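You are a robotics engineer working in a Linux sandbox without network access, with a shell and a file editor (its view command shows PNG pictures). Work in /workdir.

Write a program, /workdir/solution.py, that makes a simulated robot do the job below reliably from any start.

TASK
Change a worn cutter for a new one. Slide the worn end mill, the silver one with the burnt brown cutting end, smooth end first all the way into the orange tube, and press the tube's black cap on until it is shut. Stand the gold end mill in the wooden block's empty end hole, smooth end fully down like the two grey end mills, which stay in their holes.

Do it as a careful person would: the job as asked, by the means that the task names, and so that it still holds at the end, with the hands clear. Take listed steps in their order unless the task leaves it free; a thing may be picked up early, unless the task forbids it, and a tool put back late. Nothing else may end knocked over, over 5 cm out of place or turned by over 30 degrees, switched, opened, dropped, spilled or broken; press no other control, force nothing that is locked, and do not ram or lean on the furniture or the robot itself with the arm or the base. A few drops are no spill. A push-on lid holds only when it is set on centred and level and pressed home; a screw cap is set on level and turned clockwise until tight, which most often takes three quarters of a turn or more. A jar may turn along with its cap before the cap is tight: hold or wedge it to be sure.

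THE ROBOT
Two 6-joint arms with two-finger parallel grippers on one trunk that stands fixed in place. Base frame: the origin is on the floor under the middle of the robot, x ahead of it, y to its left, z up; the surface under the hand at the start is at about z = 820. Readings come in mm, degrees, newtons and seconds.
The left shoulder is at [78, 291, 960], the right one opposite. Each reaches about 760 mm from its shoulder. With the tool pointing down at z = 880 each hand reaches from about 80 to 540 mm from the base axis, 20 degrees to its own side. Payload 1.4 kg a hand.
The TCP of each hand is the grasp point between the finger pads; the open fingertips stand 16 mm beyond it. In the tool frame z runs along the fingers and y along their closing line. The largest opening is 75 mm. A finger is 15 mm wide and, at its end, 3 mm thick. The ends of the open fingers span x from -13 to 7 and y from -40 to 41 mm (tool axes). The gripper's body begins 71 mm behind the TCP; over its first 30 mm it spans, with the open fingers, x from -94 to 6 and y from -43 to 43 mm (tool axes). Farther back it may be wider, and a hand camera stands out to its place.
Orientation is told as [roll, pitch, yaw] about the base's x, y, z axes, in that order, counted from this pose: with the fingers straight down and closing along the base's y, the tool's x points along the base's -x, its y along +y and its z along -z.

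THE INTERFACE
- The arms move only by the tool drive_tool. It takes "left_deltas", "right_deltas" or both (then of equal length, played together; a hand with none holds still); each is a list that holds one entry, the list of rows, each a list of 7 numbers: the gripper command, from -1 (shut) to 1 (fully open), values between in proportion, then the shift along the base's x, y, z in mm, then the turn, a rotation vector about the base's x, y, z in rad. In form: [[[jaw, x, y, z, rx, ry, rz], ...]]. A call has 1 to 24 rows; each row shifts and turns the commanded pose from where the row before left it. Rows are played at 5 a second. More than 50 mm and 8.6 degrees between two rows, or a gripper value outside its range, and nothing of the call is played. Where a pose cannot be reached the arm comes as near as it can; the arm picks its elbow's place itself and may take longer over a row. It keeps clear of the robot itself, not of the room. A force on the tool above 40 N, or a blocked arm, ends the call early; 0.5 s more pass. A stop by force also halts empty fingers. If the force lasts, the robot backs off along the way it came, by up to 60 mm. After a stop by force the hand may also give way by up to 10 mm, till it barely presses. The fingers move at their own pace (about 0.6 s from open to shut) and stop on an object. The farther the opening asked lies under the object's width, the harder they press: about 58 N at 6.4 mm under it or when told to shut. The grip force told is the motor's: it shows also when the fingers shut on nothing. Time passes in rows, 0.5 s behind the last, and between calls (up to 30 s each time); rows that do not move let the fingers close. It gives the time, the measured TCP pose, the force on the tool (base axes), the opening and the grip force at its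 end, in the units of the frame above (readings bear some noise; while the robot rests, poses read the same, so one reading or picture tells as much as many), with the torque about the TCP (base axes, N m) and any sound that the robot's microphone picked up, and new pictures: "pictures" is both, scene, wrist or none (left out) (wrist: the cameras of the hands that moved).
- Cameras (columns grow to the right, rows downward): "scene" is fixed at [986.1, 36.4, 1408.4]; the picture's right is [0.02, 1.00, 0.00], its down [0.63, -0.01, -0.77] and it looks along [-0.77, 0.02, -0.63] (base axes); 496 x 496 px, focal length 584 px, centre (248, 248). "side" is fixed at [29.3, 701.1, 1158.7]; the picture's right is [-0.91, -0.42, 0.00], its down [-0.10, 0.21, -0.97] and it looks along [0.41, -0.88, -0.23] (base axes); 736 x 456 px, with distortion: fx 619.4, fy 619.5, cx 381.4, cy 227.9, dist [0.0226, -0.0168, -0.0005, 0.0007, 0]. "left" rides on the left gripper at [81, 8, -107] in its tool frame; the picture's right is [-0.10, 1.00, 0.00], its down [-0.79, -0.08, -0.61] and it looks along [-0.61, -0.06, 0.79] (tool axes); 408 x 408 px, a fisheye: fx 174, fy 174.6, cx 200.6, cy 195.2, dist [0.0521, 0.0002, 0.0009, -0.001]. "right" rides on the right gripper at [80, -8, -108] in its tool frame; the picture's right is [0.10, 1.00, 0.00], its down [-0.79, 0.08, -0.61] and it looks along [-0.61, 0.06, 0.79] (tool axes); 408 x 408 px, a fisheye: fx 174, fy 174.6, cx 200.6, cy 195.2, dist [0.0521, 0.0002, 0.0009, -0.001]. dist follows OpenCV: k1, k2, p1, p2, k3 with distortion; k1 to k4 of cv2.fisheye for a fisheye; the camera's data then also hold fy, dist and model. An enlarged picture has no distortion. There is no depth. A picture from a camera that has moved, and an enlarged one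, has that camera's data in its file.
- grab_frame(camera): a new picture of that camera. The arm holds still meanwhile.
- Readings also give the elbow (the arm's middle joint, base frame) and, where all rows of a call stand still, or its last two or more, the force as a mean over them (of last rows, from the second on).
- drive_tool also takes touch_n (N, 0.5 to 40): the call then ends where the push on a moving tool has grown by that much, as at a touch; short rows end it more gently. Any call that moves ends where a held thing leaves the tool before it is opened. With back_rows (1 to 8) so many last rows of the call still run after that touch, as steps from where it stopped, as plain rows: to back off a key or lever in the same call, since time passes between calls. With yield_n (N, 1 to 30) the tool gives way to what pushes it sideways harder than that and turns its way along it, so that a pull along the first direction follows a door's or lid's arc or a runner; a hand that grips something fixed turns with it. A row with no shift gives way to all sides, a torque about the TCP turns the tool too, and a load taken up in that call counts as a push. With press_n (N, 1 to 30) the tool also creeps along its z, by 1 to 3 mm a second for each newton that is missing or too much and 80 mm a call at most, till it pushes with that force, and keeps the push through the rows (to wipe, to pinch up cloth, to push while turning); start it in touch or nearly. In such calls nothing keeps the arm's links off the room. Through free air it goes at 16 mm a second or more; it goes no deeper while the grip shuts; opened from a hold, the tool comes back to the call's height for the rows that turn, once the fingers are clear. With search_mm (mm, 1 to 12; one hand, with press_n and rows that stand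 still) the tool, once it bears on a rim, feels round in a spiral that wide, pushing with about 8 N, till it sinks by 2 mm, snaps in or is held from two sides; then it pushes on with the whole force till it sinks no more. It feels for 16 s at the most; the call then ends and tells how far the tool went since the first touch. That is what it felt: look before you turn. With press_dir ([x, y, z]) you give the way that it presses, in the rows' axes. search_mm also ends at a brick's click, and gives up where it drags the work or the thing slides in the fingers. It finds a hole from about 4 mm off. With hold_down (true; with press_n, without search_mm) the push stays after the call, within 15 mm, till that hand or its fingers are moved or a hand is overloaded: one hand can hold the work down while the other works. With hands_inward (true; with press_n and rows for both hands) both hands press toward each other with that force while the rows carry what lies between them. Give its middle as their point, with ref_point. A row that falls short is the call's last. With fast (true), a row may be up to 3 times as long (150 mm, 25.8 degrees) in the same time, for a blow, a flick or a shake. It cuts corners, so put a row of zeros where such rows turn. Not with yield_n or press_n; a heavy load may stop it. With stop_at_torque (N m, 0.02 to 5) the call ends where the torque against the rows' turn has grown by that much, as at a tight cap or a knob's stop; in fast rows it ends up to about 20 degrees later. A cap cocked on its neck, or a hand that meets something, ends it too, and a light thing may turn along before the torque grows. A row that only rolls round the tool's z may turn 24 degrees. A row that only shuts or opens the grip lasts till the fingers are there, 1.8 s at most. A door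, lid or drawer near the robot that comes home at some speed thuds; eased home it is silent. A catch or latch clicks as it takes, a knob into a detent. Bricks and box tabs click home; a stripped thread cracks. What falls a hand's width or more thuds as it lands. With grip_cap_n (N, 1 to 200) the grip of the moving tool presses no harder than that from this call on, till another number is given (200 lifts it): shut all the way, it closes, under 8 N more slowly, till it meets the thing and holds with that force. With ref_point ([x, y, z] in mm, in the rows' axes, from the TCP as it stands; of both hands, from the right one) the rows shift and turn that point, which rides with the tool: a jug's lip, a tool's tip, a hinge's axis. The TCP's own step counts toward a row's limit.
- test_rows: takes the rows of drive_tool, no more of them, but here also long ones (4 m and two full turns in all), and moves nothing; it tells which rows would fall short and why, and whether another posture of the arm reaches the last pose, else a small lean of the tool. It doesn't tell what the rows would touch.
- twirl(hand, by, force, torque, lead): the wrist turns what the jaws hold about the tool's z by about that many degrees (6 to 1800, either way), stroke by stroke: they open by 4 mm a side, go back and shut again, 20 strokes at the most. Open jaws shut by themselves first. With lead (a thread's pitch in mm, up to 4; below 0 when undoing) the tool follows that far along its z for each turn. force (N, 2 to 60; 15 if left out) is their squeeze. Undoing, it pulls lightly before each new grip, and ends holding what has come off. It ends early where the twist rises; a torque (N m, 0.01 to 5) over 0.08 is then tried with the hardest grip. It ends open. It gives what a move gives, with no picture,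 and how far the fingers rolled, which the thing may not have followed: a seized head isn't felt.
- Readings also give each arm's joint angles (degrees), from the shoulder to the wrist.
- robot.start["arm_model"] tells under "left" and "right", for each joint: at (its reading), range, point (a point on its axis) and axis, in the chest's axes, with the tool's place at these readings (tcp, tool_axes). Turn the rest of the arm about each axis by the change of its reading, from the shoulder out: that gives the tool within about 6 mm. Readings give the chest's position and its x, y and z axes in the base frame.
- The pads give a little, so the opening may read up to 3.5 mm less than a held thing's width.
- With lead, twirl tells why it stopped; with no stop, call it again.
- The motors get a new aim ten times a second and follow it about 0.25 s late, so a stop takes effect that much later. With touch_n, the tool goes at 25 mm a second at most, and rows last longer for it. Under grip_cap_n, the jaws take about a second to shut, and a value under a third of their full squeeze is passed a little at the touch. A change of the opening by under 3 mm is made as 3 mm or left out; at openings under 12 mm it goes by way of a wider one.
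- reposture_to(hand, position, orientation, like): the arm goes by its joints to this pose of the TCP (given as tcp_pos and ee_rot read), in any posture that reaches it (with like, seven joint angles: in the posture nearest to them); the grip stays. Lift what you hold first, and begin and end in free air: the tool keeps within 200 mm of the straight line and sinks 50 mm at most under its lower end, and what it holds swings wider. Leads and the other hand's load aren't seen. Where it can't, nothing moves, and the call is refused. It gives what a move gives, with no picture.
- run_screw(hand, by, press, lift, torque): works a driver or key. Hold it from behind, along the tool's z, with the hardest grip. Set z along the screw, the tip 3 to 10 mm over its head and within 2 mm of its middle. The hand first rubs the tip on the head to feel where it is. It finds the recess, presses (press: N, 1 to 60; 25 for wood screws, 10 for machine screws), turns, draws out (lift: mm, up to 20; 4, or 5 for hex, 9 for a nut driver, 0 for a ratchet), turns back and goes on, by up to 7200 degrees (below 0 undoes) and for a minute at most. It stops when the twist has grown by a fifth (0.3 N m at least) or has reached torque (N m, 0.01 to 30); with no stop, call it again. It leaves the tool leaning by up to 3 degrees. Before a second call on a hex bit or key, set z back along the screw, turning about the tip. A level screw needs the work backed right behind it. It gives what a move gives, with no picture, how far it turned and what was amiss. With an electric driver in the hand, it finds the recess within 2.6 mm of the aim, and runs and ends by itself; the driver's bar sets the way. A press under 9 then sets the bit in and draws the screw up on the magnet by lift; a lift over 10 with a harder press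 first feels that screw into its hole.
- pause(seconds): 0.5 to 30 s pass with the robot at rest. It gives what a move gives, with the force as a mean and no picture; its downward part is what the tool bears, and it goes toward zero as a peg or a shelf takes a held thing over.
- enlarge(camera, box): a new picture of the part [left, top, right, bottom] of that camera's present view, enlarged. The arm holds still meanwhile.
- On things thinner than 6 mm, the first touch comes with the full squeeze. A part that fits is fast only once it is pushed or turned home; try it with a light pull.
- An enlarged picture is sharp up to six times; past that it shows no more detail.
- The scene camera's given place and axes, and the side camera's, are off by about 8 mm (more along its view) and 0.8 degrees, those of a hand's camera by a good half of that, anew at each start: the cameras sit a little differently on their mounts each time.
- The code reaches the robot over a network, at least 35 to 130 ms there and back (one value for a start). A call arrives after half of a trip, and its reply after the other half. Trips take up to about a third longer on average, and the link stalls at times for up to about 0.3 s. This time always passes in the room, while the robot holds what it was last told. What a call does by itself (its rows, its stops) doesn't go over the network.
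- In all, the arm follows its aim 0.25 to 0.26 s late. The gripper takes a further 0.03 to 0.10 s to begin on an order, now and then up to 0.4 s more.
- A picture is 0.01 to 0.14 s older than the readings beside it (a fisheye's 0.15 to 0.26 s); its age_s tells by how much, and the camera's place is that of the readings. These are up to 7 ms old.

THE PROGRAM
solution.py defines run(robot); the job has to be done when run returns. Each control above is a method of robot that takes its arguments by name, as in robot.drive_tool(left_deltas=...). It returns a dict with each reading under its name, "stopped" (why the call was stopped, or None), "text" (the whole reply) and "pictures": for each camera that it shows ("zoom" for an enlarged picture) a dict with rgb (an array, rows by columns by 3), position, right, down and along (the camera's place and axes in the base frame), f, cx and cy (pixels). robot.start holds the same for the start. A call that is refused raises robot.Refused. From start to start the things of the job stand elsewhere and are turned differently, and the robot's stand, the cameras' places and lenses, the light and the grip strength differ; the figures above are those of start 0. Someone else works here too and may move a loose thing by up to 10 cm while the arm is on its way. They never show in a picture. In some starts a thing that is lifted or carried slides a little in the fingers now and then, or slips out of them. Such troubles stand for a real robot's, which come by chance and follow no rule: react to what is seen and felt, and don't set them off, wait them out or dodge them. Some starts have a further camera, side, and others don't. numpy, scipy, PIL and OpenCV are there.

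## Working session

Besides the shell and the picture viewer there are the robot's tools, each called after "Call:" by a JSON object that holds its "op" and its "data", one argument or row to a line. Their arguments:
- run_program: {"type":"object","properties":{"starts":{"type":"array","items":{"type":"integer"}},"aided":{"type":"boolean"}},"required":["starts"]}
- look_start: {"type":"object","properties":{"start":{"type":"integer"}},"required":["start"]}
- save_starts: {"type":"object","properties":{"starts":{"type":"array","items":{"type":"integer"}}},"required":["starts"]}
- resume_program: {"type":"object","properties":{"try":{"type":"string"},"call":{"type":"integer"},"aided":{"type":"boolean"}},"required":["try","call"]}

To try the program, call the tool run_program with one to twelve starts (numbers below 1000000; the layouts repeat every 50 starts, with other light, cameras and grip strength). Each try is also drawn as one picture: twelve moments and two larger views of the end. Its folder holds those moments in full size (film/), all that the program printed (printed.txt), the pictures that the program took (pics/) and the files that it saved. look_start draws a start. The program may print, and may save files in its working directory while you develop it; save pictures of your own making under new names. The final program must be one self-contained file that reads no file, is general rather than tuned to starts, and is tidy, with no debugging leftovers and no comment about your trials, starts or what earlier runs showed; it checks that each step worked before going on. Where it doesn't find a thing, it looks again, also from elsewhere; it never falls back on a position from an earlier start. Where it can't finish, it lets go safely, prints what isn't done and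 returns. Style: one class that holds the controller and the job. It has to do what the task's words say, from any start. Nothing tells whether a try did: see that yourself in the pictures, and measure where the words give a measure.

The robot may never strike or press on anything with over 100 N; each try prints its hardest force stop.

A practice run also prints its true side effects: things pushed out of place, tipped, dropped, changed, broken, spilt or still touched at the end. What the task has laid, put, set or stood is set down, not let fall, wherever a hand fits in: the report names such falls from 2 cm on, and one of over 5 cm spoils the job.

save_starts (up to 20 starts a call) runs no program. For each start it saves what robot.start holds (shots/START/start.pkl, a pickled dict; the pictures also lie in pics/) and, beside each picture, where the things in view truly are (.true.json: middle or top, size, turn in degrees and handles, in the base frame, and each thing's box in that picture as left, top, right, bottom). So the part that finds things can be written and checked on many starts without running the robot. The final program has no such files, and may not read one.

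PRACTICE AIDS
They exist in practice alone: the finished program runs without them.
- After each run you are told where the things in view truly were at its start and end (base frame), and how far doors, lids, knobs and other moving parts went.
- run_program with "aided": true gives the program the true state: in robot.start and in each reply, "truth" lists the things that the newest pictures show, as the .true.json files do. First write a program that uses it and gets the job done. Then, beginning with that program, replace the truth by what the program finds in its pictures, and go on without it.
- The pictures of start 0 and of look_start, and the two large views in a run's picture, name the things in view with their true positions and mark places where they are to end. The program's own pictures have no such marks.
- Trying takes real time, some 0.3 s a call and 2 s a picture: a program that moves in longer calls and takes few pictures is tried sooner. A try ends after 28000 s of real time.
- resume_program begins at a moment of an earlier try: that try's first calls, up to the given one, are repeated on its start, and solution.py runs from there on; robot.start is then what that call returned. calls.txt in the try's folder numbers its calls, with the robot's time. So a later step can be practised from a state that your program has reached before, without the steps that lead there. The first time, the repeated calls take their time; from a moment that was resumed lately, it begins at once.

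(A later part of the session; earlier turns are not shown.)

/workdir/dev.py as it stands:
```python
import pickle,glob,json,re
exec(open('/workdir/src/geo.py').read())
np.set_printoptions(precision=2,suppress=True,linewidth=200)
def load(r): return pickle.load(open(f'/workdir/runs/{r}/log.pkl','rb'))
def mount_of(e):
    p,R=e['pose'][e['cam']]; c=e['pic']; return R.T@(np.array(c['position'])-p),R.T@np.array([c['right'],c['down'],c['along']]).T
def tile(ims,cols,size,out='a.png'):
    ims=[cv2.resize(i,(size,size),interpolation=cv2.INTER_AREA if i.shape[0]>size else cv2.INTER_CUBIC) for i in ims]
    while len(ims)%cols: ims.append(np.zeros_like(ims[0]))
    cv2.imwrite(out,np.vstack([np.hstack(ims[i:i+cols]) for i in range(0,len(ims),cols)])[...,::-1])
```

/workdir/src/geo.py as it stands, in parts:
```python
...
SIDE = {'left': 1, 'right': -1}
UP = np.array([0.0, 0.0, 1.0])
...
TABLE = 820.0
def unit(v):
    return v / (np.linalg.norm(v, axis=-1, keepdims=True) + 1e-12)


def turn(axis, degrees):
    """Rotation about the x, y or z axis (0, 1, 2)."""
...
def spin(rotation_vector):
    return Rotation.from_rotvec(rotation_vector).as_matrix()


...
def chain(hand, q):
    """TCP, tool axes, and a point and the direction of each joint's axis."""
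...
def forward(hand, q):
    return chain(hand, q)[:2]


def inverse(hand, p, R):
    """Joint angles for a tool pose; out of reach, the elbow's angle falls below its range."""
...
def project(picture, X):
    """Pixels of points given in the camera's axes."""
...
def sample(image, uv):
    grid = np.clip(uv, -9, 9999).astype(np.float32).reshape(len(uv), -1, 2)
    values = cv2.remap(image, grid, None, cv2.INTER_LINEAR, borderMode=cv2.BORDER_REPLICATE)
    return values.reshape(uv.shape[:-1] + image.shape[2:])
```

View /workdir/a.png

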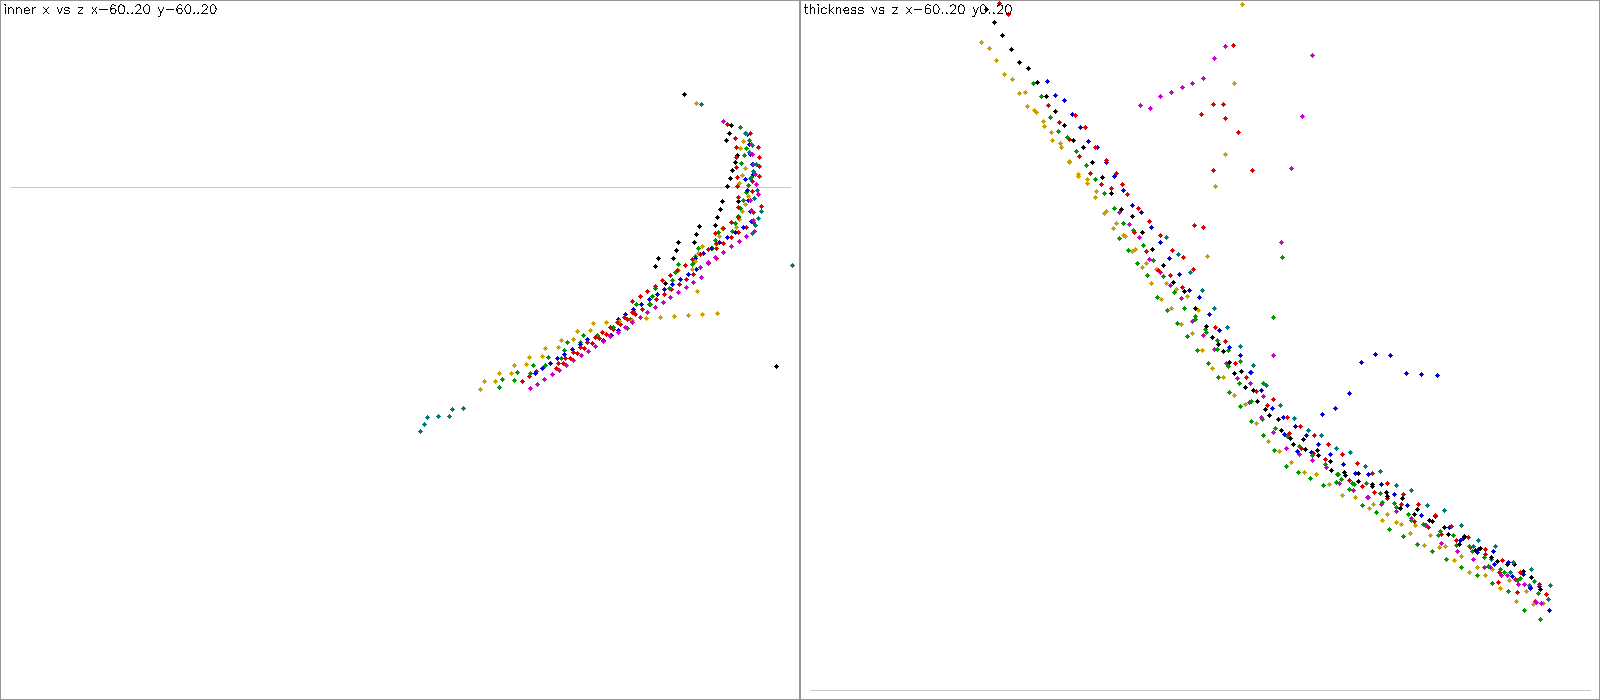

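```bash
cd /workdir && cat > src/vis.py <<'E'


# The things' sizes in mm. A thing's own frame has its origin in its foot (a mill's smooth end) and z along it.
MILL_RADIUS, MILL_LENGTH, SHANK = 6.0, 83.0, 43.0
TUBE_RADIUS, TUBE_BORE, TUBE_HEIGHT, TUBE_FLOOR = 11.9, 9.0, 92.0, 4.0
CAP_RADIUS, CAP_HEIGHT, CAP_SEAT = 16.0, 18.0, 15.0
BLOCK, HOLES, HOLE_RADIUS, HOLE_DEPTH = np.array([160.0, 44.0, 36.0]), (-57.0, -19.0, 19.0, 57.0), 6.9, 28.0

# How the colour inside an edge differs from the colour outside it.
WARM, DARK, LIGHT, ANY = (0.75, 0.2, -0.95), (-0.58, -0.58, -0.58), (0.75, 0.6, 0.2), (0.0, 0.0, 0.0)


def straight(a, b, outward, count, contrast, slack=0.1):
    """Edge points as rows of: place, tangent, outward direction, contrast, and the model's slack in mm."""
    a, b = np.asarray(a, float), np.asarray(b, float)
    places = a + np.outer((np.arange(count) + 0.5) / count, b - a)
    return np.hstack([places, np.tile([*unit(b - a), *outward, *contrast, slack], (count, 1))])


def arc(centre, radius, middle, half, outward, count, contrast, slack=0.1):
    """Edge points on a level circle; outward has a radial and an axial part."""
    angle = middle + half * ((2 * np.arange(count) + 1) / count - 1)
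    radial = np.stack([np.cos(angle), np.sin(angle), 0 * angle], 1)
    return np.hstack([centre + radius * radial, np.cross(UP, radial), outward[0] * radial + outward[1] * UP,
                      np.tile([*contrast, slack], (count, 1))])


def flanks(eye, radius, low, high, count, contrast, slack=0.1):
    """The two straight outlines of a cylinder."""
    middle, half = np.arctan2(eye[1], eye[0]), np.arccos(min(radius / np.hypot(*eye[:2]), 1))
    radials = [np.array([np.cos(a), np.sin(a), 0]) for a in (middle - half, middle + half)]
    return np.vstack([straight(radius * r + low * UP, radius * r + high * UP, r, count, contrast, slack)
                      for r in radials])


def rim(eye, radius, height, facing, count, contrast, bevel=0.0, slack=0.1):
    """The outline of a cylinder's end that faces up (1) or down (-1)."""
    middle = np.arctan2(eye[1], eye[0]) + np.pi * (facing * (eye[2] - height) > 0)
    return arc((height - facing * bevel) * UP, radius - bevel, middle, 1.35, (1, facing), count, contrast, slack)


def outline(thing, eye):
    """The edges of a thing as seen from a point in its own frame."""
    near = np.arctan2(eye[1], eye[0])
    if thing.kind == 'tube':
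        parts = [flanks(eye, TUBE_RADIUS, 1, TUBE_HEIGHT - 2, 24, WARM), rim(eye, TUBE_RADIUS, 0, -1, 12, WARM),
                 rim(eye, TUBE_RADIUS, TUBE_HEIGHT, 1, 12, WARM, 0.3)]
        if eye[2] > TUBE_HEIGHT + 25:
            parts.append(arc(TUBE_HEIGHT * UP, TUBE_BORE, near, np.pi, (-1, 0), 16, LIGHT, 0.25))
    elif thing.kind == 'cap':
        parts = [flanks(eye, CAP_RADIUS, 2, CAP_HEIGHT - 2, 6, DARK), rim(eye, CAP_RADIUS, 0, -1, 20, DARK, 0.2),
                 rim(eye, CAP_RADIUS, CAP_HEIGHT, 1, 20, DARK, 0.3)]
    elif thing.kind in ('gold', 'worn'):
        smooth, fluted = (WARM, WARM) if thing.kind == 'gold' else (ANY, DARK)
        parts = [flanks(eye, MILL_RADIUS, 1, SHANK, 20, smooth, 0.05), rim(eye, MILL_RADIUS, 0, -1, 10, smooth, 0.1)]
        if thing.holder is None:
            parts += [flanks(eye, MILL_RADIUS - 0.6, SHANK + 6, MILL_LENGTH - 2, 10, fluted, 0.7),
                      rim(eye, MILL_RADIUS - 0.6, MILL_LENGTH - 0.5, 1, 6, fluted, slack=0.7)]
    elif thing.kind == 'block':
        parts, half, middle = [], BLOCK / 2, BLOCK / 2 * UP
        for along, sign_a, sign_b in itertools.product(range(3), (-1, 1), (-1, 1)):
            a, b = sign_a * np.eye(3)[(along + 1) % 3], sign_b * np.eye(3)[(along + 2) % 3]
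            centre, reach = middle + (a + b) * half, np.eye(3)[along] * (half - 2)
            if (eye - centre) @ a * ((eye - centre) @ b) < 0:
                parts.append(straight(centre - reach, centre + reach, a + b, 8 if along else 20, WARM))
        if eye[2] > BLOCK[2] + 12:
            parts += [arc(np.array([x, 0, BLOCK[2]]), HOLE_RADIUS, np.arctan2(eye[1], eye[0] - x), 1.4, (-1, 0), 8, LIGHT)
                      for x in thing.holes]
    else:
        parts = []
        for s in (-1, 1):
            y = s * thing.width / 2
            parts += [straight((7, y + s * 2.9, 15), (7, y + s * 7.4, -10), (0, s, 0), 14, DARK),
                      straight((7, y + s * 8.4, -13), (7, y + s * 16.5, -34), (0, s, 0), 8, DARK, 0.3),
                      straight((7, y + s * 1.0, 16), (7, y + s * 2.2, 16), (0, 0, 1), 3, DARK),
                      straight((4, y, 15.8), (-4, y, 15.8), (0, -s, 1), 6, DARK),
                      straight((-6.5, y, 15), (-25, y, -7), (0, -s, 0), 12, DARK)]
    return np.vstack(parts)


def find_edges(image, uv, normals, contrast, reach):
    """Offset in pixels of the best edge along each normal within reach, and how clear it is (0 to 1).

    A good edge has the expected contrast and a calm picture just outside it."""
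    steps = np.arange(-2 * int(reach.max()) - 4, 2 * int(reach.max()) + 15) / 2
    along = normals[:, ::-1] * [-1, 1]
    profile = sum(sample(image, (uv + k * along)[:, None] + steps[:, None] * normals[:, None])
                  for k in (-1, 0, 1)) / 3
    change = profile[:, :-3] - profile[:, 3:]
    steps = steps[:-3] + 0.75
    size = np.linalg.norm(change, axis=2)
    signed = np.einsum('nsc,nc->ns', change, contrast)
    strength = np.where(contrast.any(1)[:, None], np.minimum(size, np.maximum(signed, 0) * 2.5), size)
    beyond = cv2.dilate(strength, np.ones((1, 5)), anchor=(0, 0))[:, 6:]
    steps, size, strength = steps[:-6], size[:, :-6], strength[:, :-6]
    clear = strength / (strength + 0.06) * (1 - 0.8 * beyond / (beyond + np.maximum(0.06, 0.25 * strength)))
    peak = (size >= np.roll(size, 1, 1)) & (size >= np.roll(size, -1, 1)) & (np.abs(steps) <= reach[:, None])
    score = np.where(peak, clear * np.exp(-0.4 * (steps / reach[:, None]) ** 2), 0)
    best, rows = np.clip(score.argmax(1), 1, len(steps) - 2), np.arange(len(uv))
    before, at, after = (size[rows, best + k] for k in (-1, 0, 1))
    offset = steps[best] + np.clip(0.25 * (before - after) / np.minimum(before - 2 * at + after, -1e-6), -0.25, 0.25)
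    return offset, np.where(peak[rows, best], clear[rows, best], 0)


def finger_gap(X, width):
    """Roughly how far points in the tool's axes lie outside the fingers."""
    x, y, z = X[..., 0], np.abs(X[..., 1]) - width / 2, X[..., 2]
    thickness = np.maximum(2.8 + 0.18 * (16 - z), 7.6 - 0.39 * (z + 11))
    return np.max([z - 16, x - 7, 0.76 * (-x - 5.5 - 0.86 * (16 - z)), -y, 0.95 * (y - thickness), -75 - z], 0)


def hidden(eye, X, width):
    """Which points, in the tool's axes, the hand hides from its camera."""
    ray = X - eye
    length = np.linalg.norm(ray, axis=-1, keepdims=True)
    way = eye + (ray / length)[..., None, :] * np.minimum(np.arange(70, 170, 5), length)[..., None]
    return (finger_gap(way, width).min(-1) < 1.5) | (ray[..., 2] < -0.36 * ray[..., 0])


def fit(shot, things, error, covariance, reaches, draw=None):
    """Fits the things' outlines and the arm's joint errors to the pictures of a shot.

    Each thing has a place p, axes R (in the world, or in the tool of its holder) and the spread of both.
    They are updated in place and get a quality: the share of their visible edge that was found.
    Gives the new joint errors, their covariance, and how far they had to leave the old ones."""
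    n = len(error)
    eye, axes = shot.mount
    prior = np.zeros((n + 6 * len(things),) * 2)
    prior[:n, :n] = np.linalg.inv(covariance)
    prior[n:, n:] = np.diag(1 / (np.concatenate([t.spread for t in things]) + 1e-5) ** 2)
    state = np.zeros(len(prior))
    for reach in reaches:
        tcp, R, pivots, joint_axes = chain(shot.hand, shot.q + shot.mix @ (error + state[:n]))
        information, pull = prior.copy(), -prior @ state
        for k, thing in enumerate(things):
            shift, frame = (np.zeros(3), np.eye(3)) if thing.holder else (-R.T @ tcp, R.T)
            edges = outline(thing, thing.R.T @ (frame.T @ (eye - shift) - thing.p))
            arms = edges[:, :3] @ thing.R.T
            X = (thing.p + arms) @ frame.T + shift
            visible = ~hidden(eye, X, shot.width) | (thing.kind == 'fingers')
            for other in things:
                if other.holder and other is not thing:
                    visible &= ~behind(eye, X, other)
            X, to_camera = (X - eye) @ axes, axes.T @ frame
            thing.seen, thing.quality = visible.mean(), 0.0
            found = np.zeros(len(X))
            for picture in shot.pictures:
                uv = project(picture, X)
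                use = visible & (X[:, 2] > 20) & (np.abs(uv - picture['middle']) < picture['middle'] - 5).all(1)
                visible &= ~use
                if not use.any():
                    continue
                uv, e = uv[use], edges[use]
                slope = np.stack([project(picture, X[use] + d) - uv for d in 0.01 * to_camera.T], 2) * 100
                normals = unit(np.einsum('nij,nj->ni', slope, e[:, 3:6] @ thing.R.T))[:, ::-1] * [1, -1]
                normals *= np.sign(np.einsum('ni,nij,nj->n', normals, slope, e[:, 6:9] @ thing.R.T))[:, None]
                slope = np.einsum('ni,nij->nj', normals, slope)
                scale = np.linalg.norm(slope, axis=1) + 1e-6
                noise = np.hypot(0.3, e[:, 12] * scale)
                span = np.clip(np.maximum(reach * scale, 3 * noise), 1.5, 40)
                offset, clear = find_edges(picture['image'], uv, normals, e[:, 9:12], span)
                trust = np.clip(clear / 0.25 - 0.4, 0, 1)
                found[use] = trust * (np.abs(offset) < 0.4 + 2 * noise) + 1e-6
                soft = np.maximum(1.5 * noise, 0.4 * reach * scale)
                weight = trust / (1 + (offset / soft) ** 2) ** 2 / noise ** 2 / 4
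                J = np.zeros((len(uv), len(state)))
                J[:, n + 6 * k:n + 6 * k + 6] = np.hstack([slope, np.radians(np.cross(arms[use], slope))])
                if not thing.holder:
                    moves = np.cross(joint_axes, (thing.p + arms[use])[:, None] - pivots)
                    J[:, :n] = -np.radians(np.einsum('nj,nkj->nk', slope, moves)) @ shot.mix
                information += J.T @ (weight[:, None] * J)
                pull += J.T @ (weight * offset)
                if draw: draw(picture, thing, uv, normals, offset, found[use], e, scale)
            thing.seen = (found > 0).mean()
            thing.quality = found.sum() / max((found > 0).sum(), 12)
        step = np.linalg.solve(information, pull)
        state += step
        for thing, move in zip(things, step[n:].reshape(-1, 6)):
            thing.p, thing.R = thing.p + move[:3], spin(np.radians(move[3:])) @ thing.R
    return error + state[:n], np.linalg.inv(information)[:n, :n], np.sqrt(state[:n] @ prior[:n, :n] @ state[:n])


def behind(eye, X, thing):
    """Which points a held thing hides; all in the tool's axes."""
    radius, length = (CAP_RADIUS, CAP_HEIGHT) if thing.kind == 'cap' else (MILL_RADIUS, MILL_LENGTH)
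    start, end = (eye - thing.p) @ thing.R, (X - thing.p) @ thing.R
    way = start + (end - start)[:, None] * np.linspace(0.2, 1, 60)[:, None]
    return ((np.hypot(way[..., 0], way[..., 1]) < radius + 0.8) & (np.abs(way[..., 2] - length / 2) < length / 2 + 0.8)).any(1)
E
cat >> dev.py <<'E'
exec(open('/workdir/src/vis.py').read())
def prep(p):
    p=dict(p); im=p['rgb'].astype(np.float32); h,w=im.shape[:2]
    px=im[:h//2:4,::4].reshape(-1,3); v=px.mean(1); ok=(px.max(1)-px.min(1)<.2*v)&(v>60)
    p['image']=im/np.median(px[ok] if ok.sum()>30 else [[150.]*3],0).astype(np.float32); p['middle']=np.array([w,h])/2; return p
def shot_of(e,*more):
    h=e['cam']; return SimpleNamespace(hand=h,q=inverse(h,*e['pose'][h]),mount=mount_of(e),width=e['width'][h],pictures=[prep(x['pic']) for x in (e,*more)],mix=np.eye(6))
def lying(yaw): return turn(2,yaw)@turn(1,90)
def world(r):
    "true things of a run"
    out={}
    for e in load(r):
        for t in e['truth'] or []:
            if 'centre' not in t: continue
            c=np.array(t['centre']); mk=lambda k,p,R:out.setdefault(k,SimpleNamespace(kind=k,p=p,R=R,holder=None,spread=np.zeros(6),holes=(-57,19),c=c))
            if t['name']=='end mill tube': mk('tube',c*[1,1,0]+TABLE*UP,np.eye(3))
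            if t['name']=='tube cap': mk('cap',c*[1,1,0]+TABLE*UP,np.eye(3))
            if t['name']=='end mill block': mk('block',c*[1,1,0]+TABLE*UP,turn(2,90))
            if 'mm end mill' in t['name'] and t['tilt']>80: mk('worn' if 'worn' in t['name'] else 'gold',c+[41.5,0,0],lying(180))
    return out
class Drawer:
    def __init__(s,k=2): s.k=k; s.ims={}; s.rec={}
    def __call__(s,pic,thing,uv,n,off,found,e,scale): s.rec[id(pic),id(thing)]=(pic,thing,uv,n,off,found,e,scale)
    def images(s):
        ims={}
        for pic,thing,uv,n,off,found,e,scale in s.rec.values():
            im=ims.setdefault(id(pic),cv2.resize(pic['rgb'],None,fx=s.k,fy=s.k,interpolation=cv2.INTER_CUBIC))
            for a,f in zip(uv,found): cv2.circle(im,tuple(((a+.5)*s.k*4-2).astype(int)),5,(0,255,0) if f>.5 else (255,0,0),-1,cv2.LINE_AA,2)
        return list(ims.values())
E
cat > t_fing.py <<'E'
exec(open('dev.py').read())
ims=[];M={}
for r in('019_start13','019_start0','018_start28','019_start4','019_start25'):
    for e in load(r):
        if e['tag'] in('fingers 75','fingers 45'):
            s=shot_of(e); t=SimpleNamespace(kind='fingers',p=np.zeros(3),R=np.eye(3),holder=s.hand,width=s.width,spread=np.array([4,4,4,.5,.5,.5])); D=Drawer()
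            fit(s,[t],np.zeros(6),np.eye(6),(12,10,8,6,4,3,2,1,1,.5,.5),D); print(r,s.hand,s.width,t.p,np.degrees(Rotation.from_matrix(t.R).as_rotvec()),round(t.quality,2))
            if s.width>70: ims+=D.images(); M[r,s.hand]=(t.R.T@(s.mount[0]-t.p),t.R.T@s.mount[1])
tile(ims[:8],4,450); pickle.dump(M,open('mounts.pkl','wb'))
E
python t_fing.py
```

```text
019_start13 left 74.9 [ 1.16 -1.42 -4.37] [-0.23  0.21  0.04] 0.95
019_start13 left 44.9 [ 1.28 -1.66 -4.7 ] [-0.35  0.03  0.05] 0.95
019_start13 right 74.9 [-2.98  1.23  5.08] [ 0.12  0.04 -0.  ] 0.96
019_start13 right 44.9 [-2.8   1.25  4.79] [ 0.19 -0.03 -0.03] 0.98
019_start0 left 75.0 [5.61 4.3  3.05] [ 0.07  0.11 -0.13] 0.93
019_start0 left 44.9 [5.68 3.91 2.6 ] [ 0.13 -0.03 -0.07] 0.87
019_start0 right 75.0 [ 6.45  2.44 -4.36] [ 0.03  0.03 -0.21] 0.96
019_start0 right 44.9 [ 6.49  2.33 -4.4 ] [ 0.03 -0.16 -0.27] 0.93
018_start28 left 75.0 [ 3.56  5.31 -1.6 ] [ 0.1   0.13 -0.28] 0.96
018_start28 left 45.0 [ 3.46  5.38 -1.62] [ 0.18 -0.03 -0.12] 0.95
018_start28 right 75.0 [-1.86 -1.81 -6.82] [0.02 0.05 0.13] 0.96
018_start28 right 45.0 [-1.85 -1.86 -6.58] [-0.02 -0.15 -0.  ] 0.94
019_start4 left 75.0 [ 2.29  0.76 -8.11] [-0.44  0.03  0.27] 0.97
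019_start4 left 45.0 [ 2.24  0.33 -8.76] [-0.58 -0.14 -0.01] 0.97
019_start4 right 75.0 [ 2.    2.18 -1.07] [-0.3   0.02  0.27] 0.96
019_start4 right 45.0 [ 2.03  2.14 -1.08] [-0.33 -0.1   0.2 ] 0.95
019_start25 left 74.9 [ 4.31 -5.52 -7.92] [-0.05  0.03 -0.16] 0.93
019_start25 left 45.0 [ 4.19 -5.15 -8.08] [-0.04 -0.11 -0.14] 0.94
019_start25 right 74.9 [-2.34 -1.62 -3.11] [ 0.4  -0.02 -0.21] 0.96
019_start25 right 45.0 [-2.36 -1.61 -3.01] [ 0.43 -0.17 -0.21] 0.94
```

View /workdir/a.png

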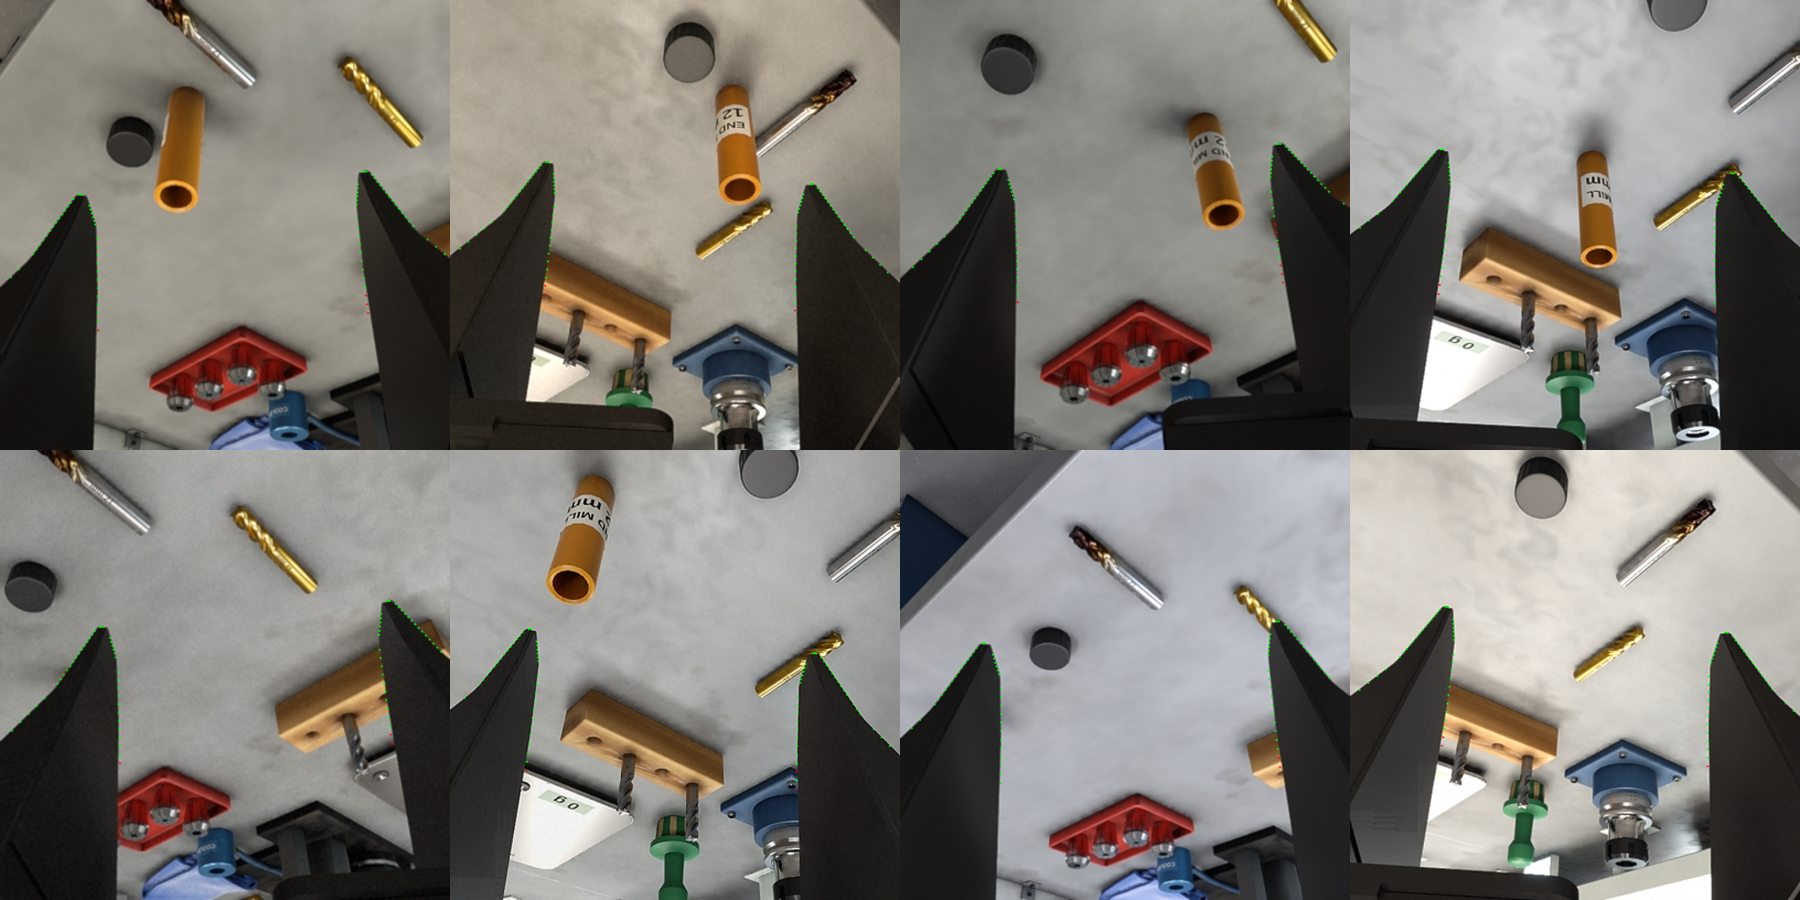

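```bash
cd /workdir && cat > t_arm.py <<'E'
exec(open('dev.py').read())
from scipy.optimize import least_squares
import copy
M=pickle.load(open('mounts.pkl','rb')); out=[]; ims=[]
for r in('019_start13','019_start0','018_start28','019_start4','019_start25'):
    W=world(r); last={h:np.zeros(6) for h in SIDE}
    for e in load(r):
        if 'dist' not in e['pic']: continue
        s=shot_of(e); s.mount=M[r,s.hand]; X=[];U=[]
        for t in e['truth']:
            if 'box' in t and 'centre' in t and t['name'] in('tube cap','end mill tube','12 mm end mill','worn 12 mm end mill','collet','collet nut'):
                b=t['box']; X.append(t['centre']); U.append([(b[0]+b[2])/2,(b[1]+b[3])/2])
        if len(X)<3: continue
        def f(d):
            p,R=forward(s.hand,s.q+d); return np.r_[(project(e['pic'],((np.array(X)-p)@R-s.mount[0])@s.mount[1])-U).ravel(),(d-last[s.hand])*.8]
        d=least_squares(f,last[s.hand],loss='cauchy',f_scale=2).x
        T=[copy.copy(t) for t in W.values()]; D=Drawer()
        d2,C,_=fit(s,T,d,np.eye(6)*4,(10,8,6,4,3,2,1,1),D); q=[t.quality*(t.seen>.3) for t in T]
        if sum(x>.6 for x in q)>=3: last[s.hand]=d2; out.append((r,s.hand,e['tag'],s.q,d2,C))
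        if r=='019_start0': print(s.hand,e['tag'],s.q.round(0),d2,np.sqrt(np.diag(C)),np.array(q).round(1)); ims+=D.images()
pickle.dump(out,open('armerr.pkl','wb')); print(len(out)); tile(ims[:6],3,650)
E
python t_arm.py
```

```text
0Traceback (most recent call last):
  File "/workdir/t_arm.py", line 21, in <module>
    pickle.dump(out,open('armerr.pkl','wb')); print(len(out)); tile(ims[:6],3,650)
                                                               ~~~~^^^^^^^^^^^^^^^
  File "<string>", line 10, in tile
    return _nx.concatenate(arrs, 0, dtype=dtype, casting=casting)
           ~~~~~~~~~~~~~~~^^^^^^^^^^^^^^^^^^^^^^^^^^^^^^^^^^^^^^^
ValueError: need at least one array to concatenate
```

View /workdir/a.png

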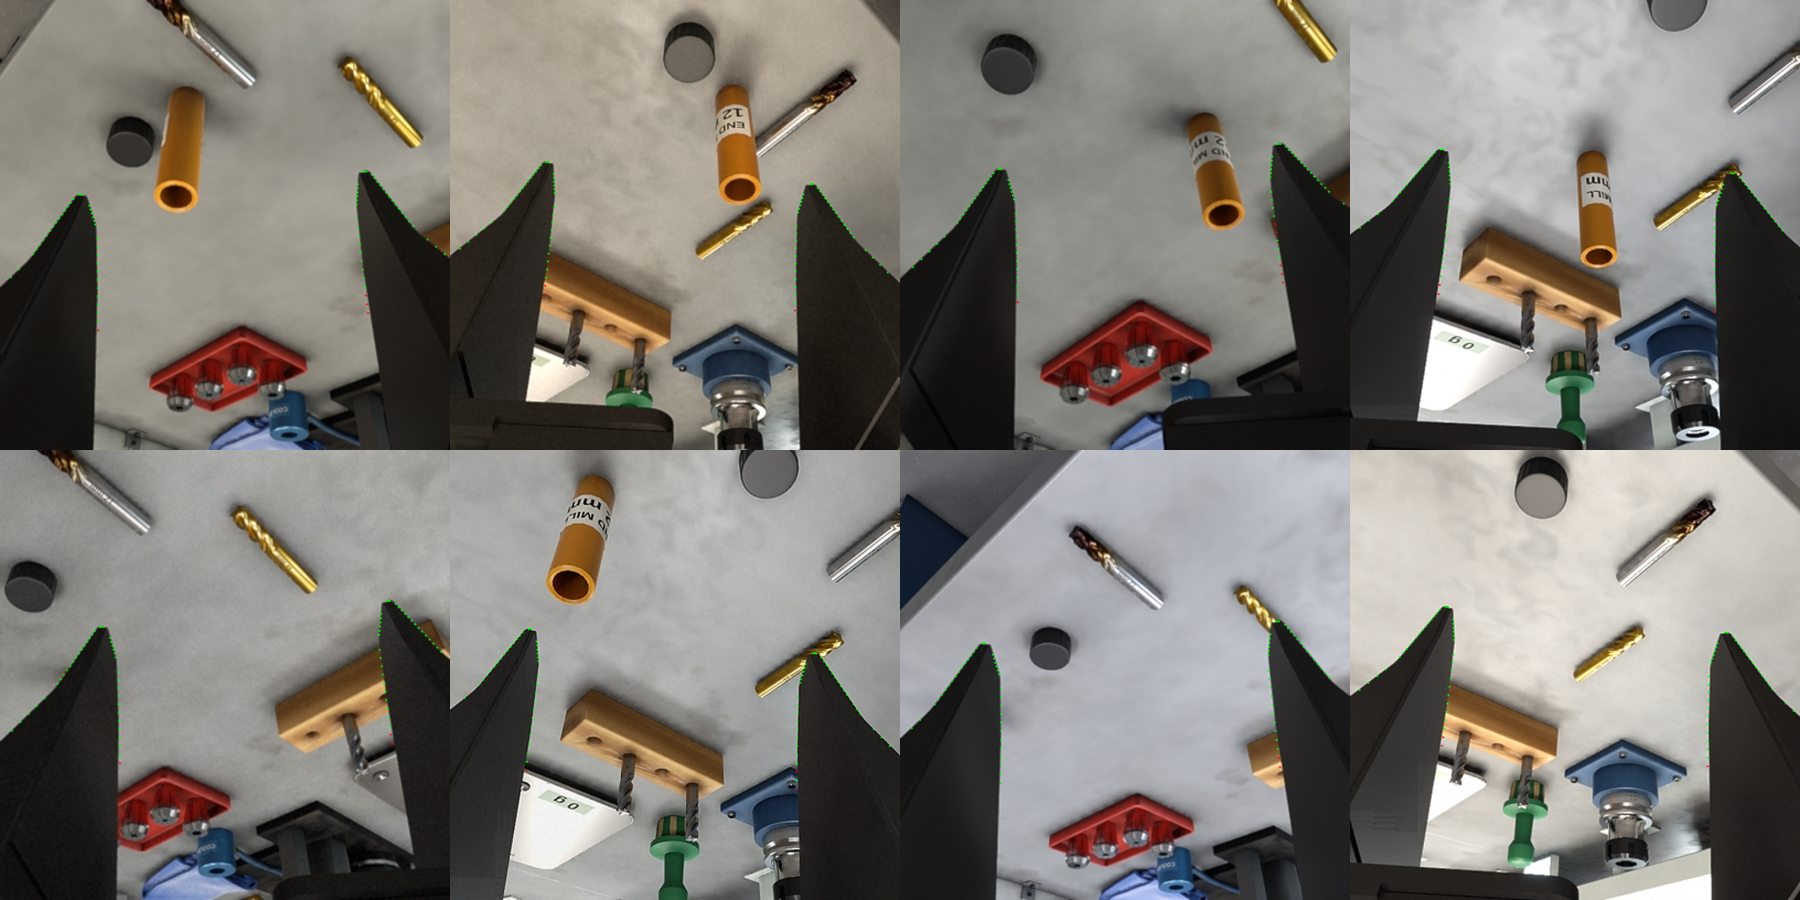

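```bash
cd /workdir && ls && ls runs && cat src/geo.py
```

```text
a.png
armerr.pkl
b.png
base_exp.py
c.png
dev.py
kin.py
kin2.py
lg.py
m0.png
m1.png
mont.py
mounts.pkl
pics
plot.py
runs
shots
solution.py
src
start0
summ.py
t_arm.py
t_fing.py
003_start0
004_start0
005_start0
005_start1
007_start0
008_start3
009_start3
010_start3
011_start3
012_start3
013_start3
014_start3
015_start0
015_start1
018_start28
019_start0
019_start13
019_start25
019_start4
import itertools
from types import SimpleNamespace

import cv2
import numpy as np
from scipy.spatial.transform import Rotation

SIDE = {'left': 1, 'right': -1}
UP = np.array([0.0, 0.0, 1.0])
DOWN_POSE = np.diag([-1.0, 1.0, -1.0])
TABLE = 820.0


def unit(v):
    return v / (np.linalg.norm(v, axis=-1, keepdims=True) + 1e-12)


def turn(axis, degrees):
    """Rotation about the x, y or z axis (0, 1, 2)."""
    c, s = np.cos(np.radians(degrees)), np.sin(np.radians(degrees))
    i, j = (axis + 1) % 3, (axis + 2) % 3
    R = np.eye(3)
    R[i, i], R[i, j], R[j, i], R[j, j] = c, -s, s, c
    return R


def spin(rotation_vector):
    return Rotation.from_rotvec(rotation_vector).as_matrix()


def bearing(v):
    return np.degrees(np.arctan2(v[1], v[0]))


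def toward(degrees):
    return turn(2, degrees)[:, 0]


def leaning(heading, tilt):
    """Tool axes with the fingers tilted from straight down toward a heading, the camera behind them."""
    return turn(2, heading) @ turn(1, -tilt) @ DOWN_POSE


def root(hand):
    return np.array([60.0, 300.0 * SIDE[hand], 960.0])


def chain(hand, q):
    """TCP, tool axes, and a point and the direction of each joint's axis."""
    s = SIDE[hand]
    swivel = turn(2, -s * q[0])
    pitch = swivel @ turn(1, q[1] + q[2] + q[3] - 180)
    R = pitch @ turn(0, s * (q[4] - 90)) @ turn(2, s * q[5]) @ DOWN_POSE
    shoulder = root(hand) + 20 * swivel[:, 0]
    elbow = shoulder + swivel @ turn(1, q[1]) @ [0, 0, 264]
    wrist = elbow + swivel @ turn(1, q[1] + q[2] - 90) @ [245, 0, 60]
    centre = wrist - 74 * pitch[:, 2]
    across = swivel[:, 1]
    points = np.array([root(hand), shoulder, elbow, wrist, centre, centre])
    axes = np.array([-s * UP, across, across, across, s * pitch[:, 0], -s * R[:, 2]])
    return centre + R @ [44, 0, 166.3], R, points, axes


def forward(hand, q):
    return chain(hand, q)[:2]


def inverse(hand, p, R):
    """Joint angles for a tool pose; out of reach, the elbow's angle falls below its range."""
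    s = SIDE[hand]
    centre = p - R @ [44, 0, 166.3] - root(hand)
    swivel = bearing(centre)
    M = turn(2, -swivel) @ R @ DOWN_POSE
    pitch = np.arctan2(M[0, 2], M[2, 2])
    out, high = np.hypot(*centre[:2]) - 20 + 74 * np.sin(pitch), centre[2] + 74 * np.cos(pitch)
    upper, fore = 264, np.hypot(245, 60)
    bend = np.arccos(np.clip((out ** 2 + high ** 2 - upper ** 2 - fore ** 2) / (2 * upper * fore), -1, 1))
    j2 = np.degrees(np.arctan2(out, high) - np.arctan2(fore * np.sin(bend), upper + fore * np.cos(bend)))
    j3 = np.degrees(bend) + 13.76
    return np.array([-s * swivel, j2, j3, 180 + np.degrees(pitch) - j2 - j3,
                     90 - s * np.degrees(np.arcsin(np.clip(M[1, 2], -1, 1))),
                     s * np.degrees(np.arctan2(M[1, 0], M[1, 1]))])


def jacobian(hand, q, point):
    """How a point that rides on the tool moves, in mm for a degree of each joint (3 by 6)."""
    _, _, points, axes = chain(hand, q)
    return np.radians(np.cross(axes, point - points)).T


def project(picture, X):
    """Pixels of points given in the camera's axes."""
    x, y, z = np.moveaxis(X, -1, 0)
    if 'dist' in picture:
        r = np.hypot(x, y) + 1e-9
        angle = np.arctan2(r, z)
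        scale = angle * np.polyval([*picture['dist'][::-1], 1], angle ** 2) / r
    else:
        scale = 1 / np.maximum(z, 1e-3)
    return np.stack([picture['cx'] + picture['f'] * x * scale,
                     picture['cy'] + picture.get('fy', picture['f']) * y * scale], -1)


def sample(image, uv):
    grid = np.clip(uv, -9, 9999).astype(np.float32).reshape(len(uv), -1, 2)
    values = cv2.remap(image, grid, None, cv2.INTER_LINEAR, borderMode=cv2.BORDER_REPLICATE)
    return values.reshape(uv.shape[:-1] + image.shape[2:])
```

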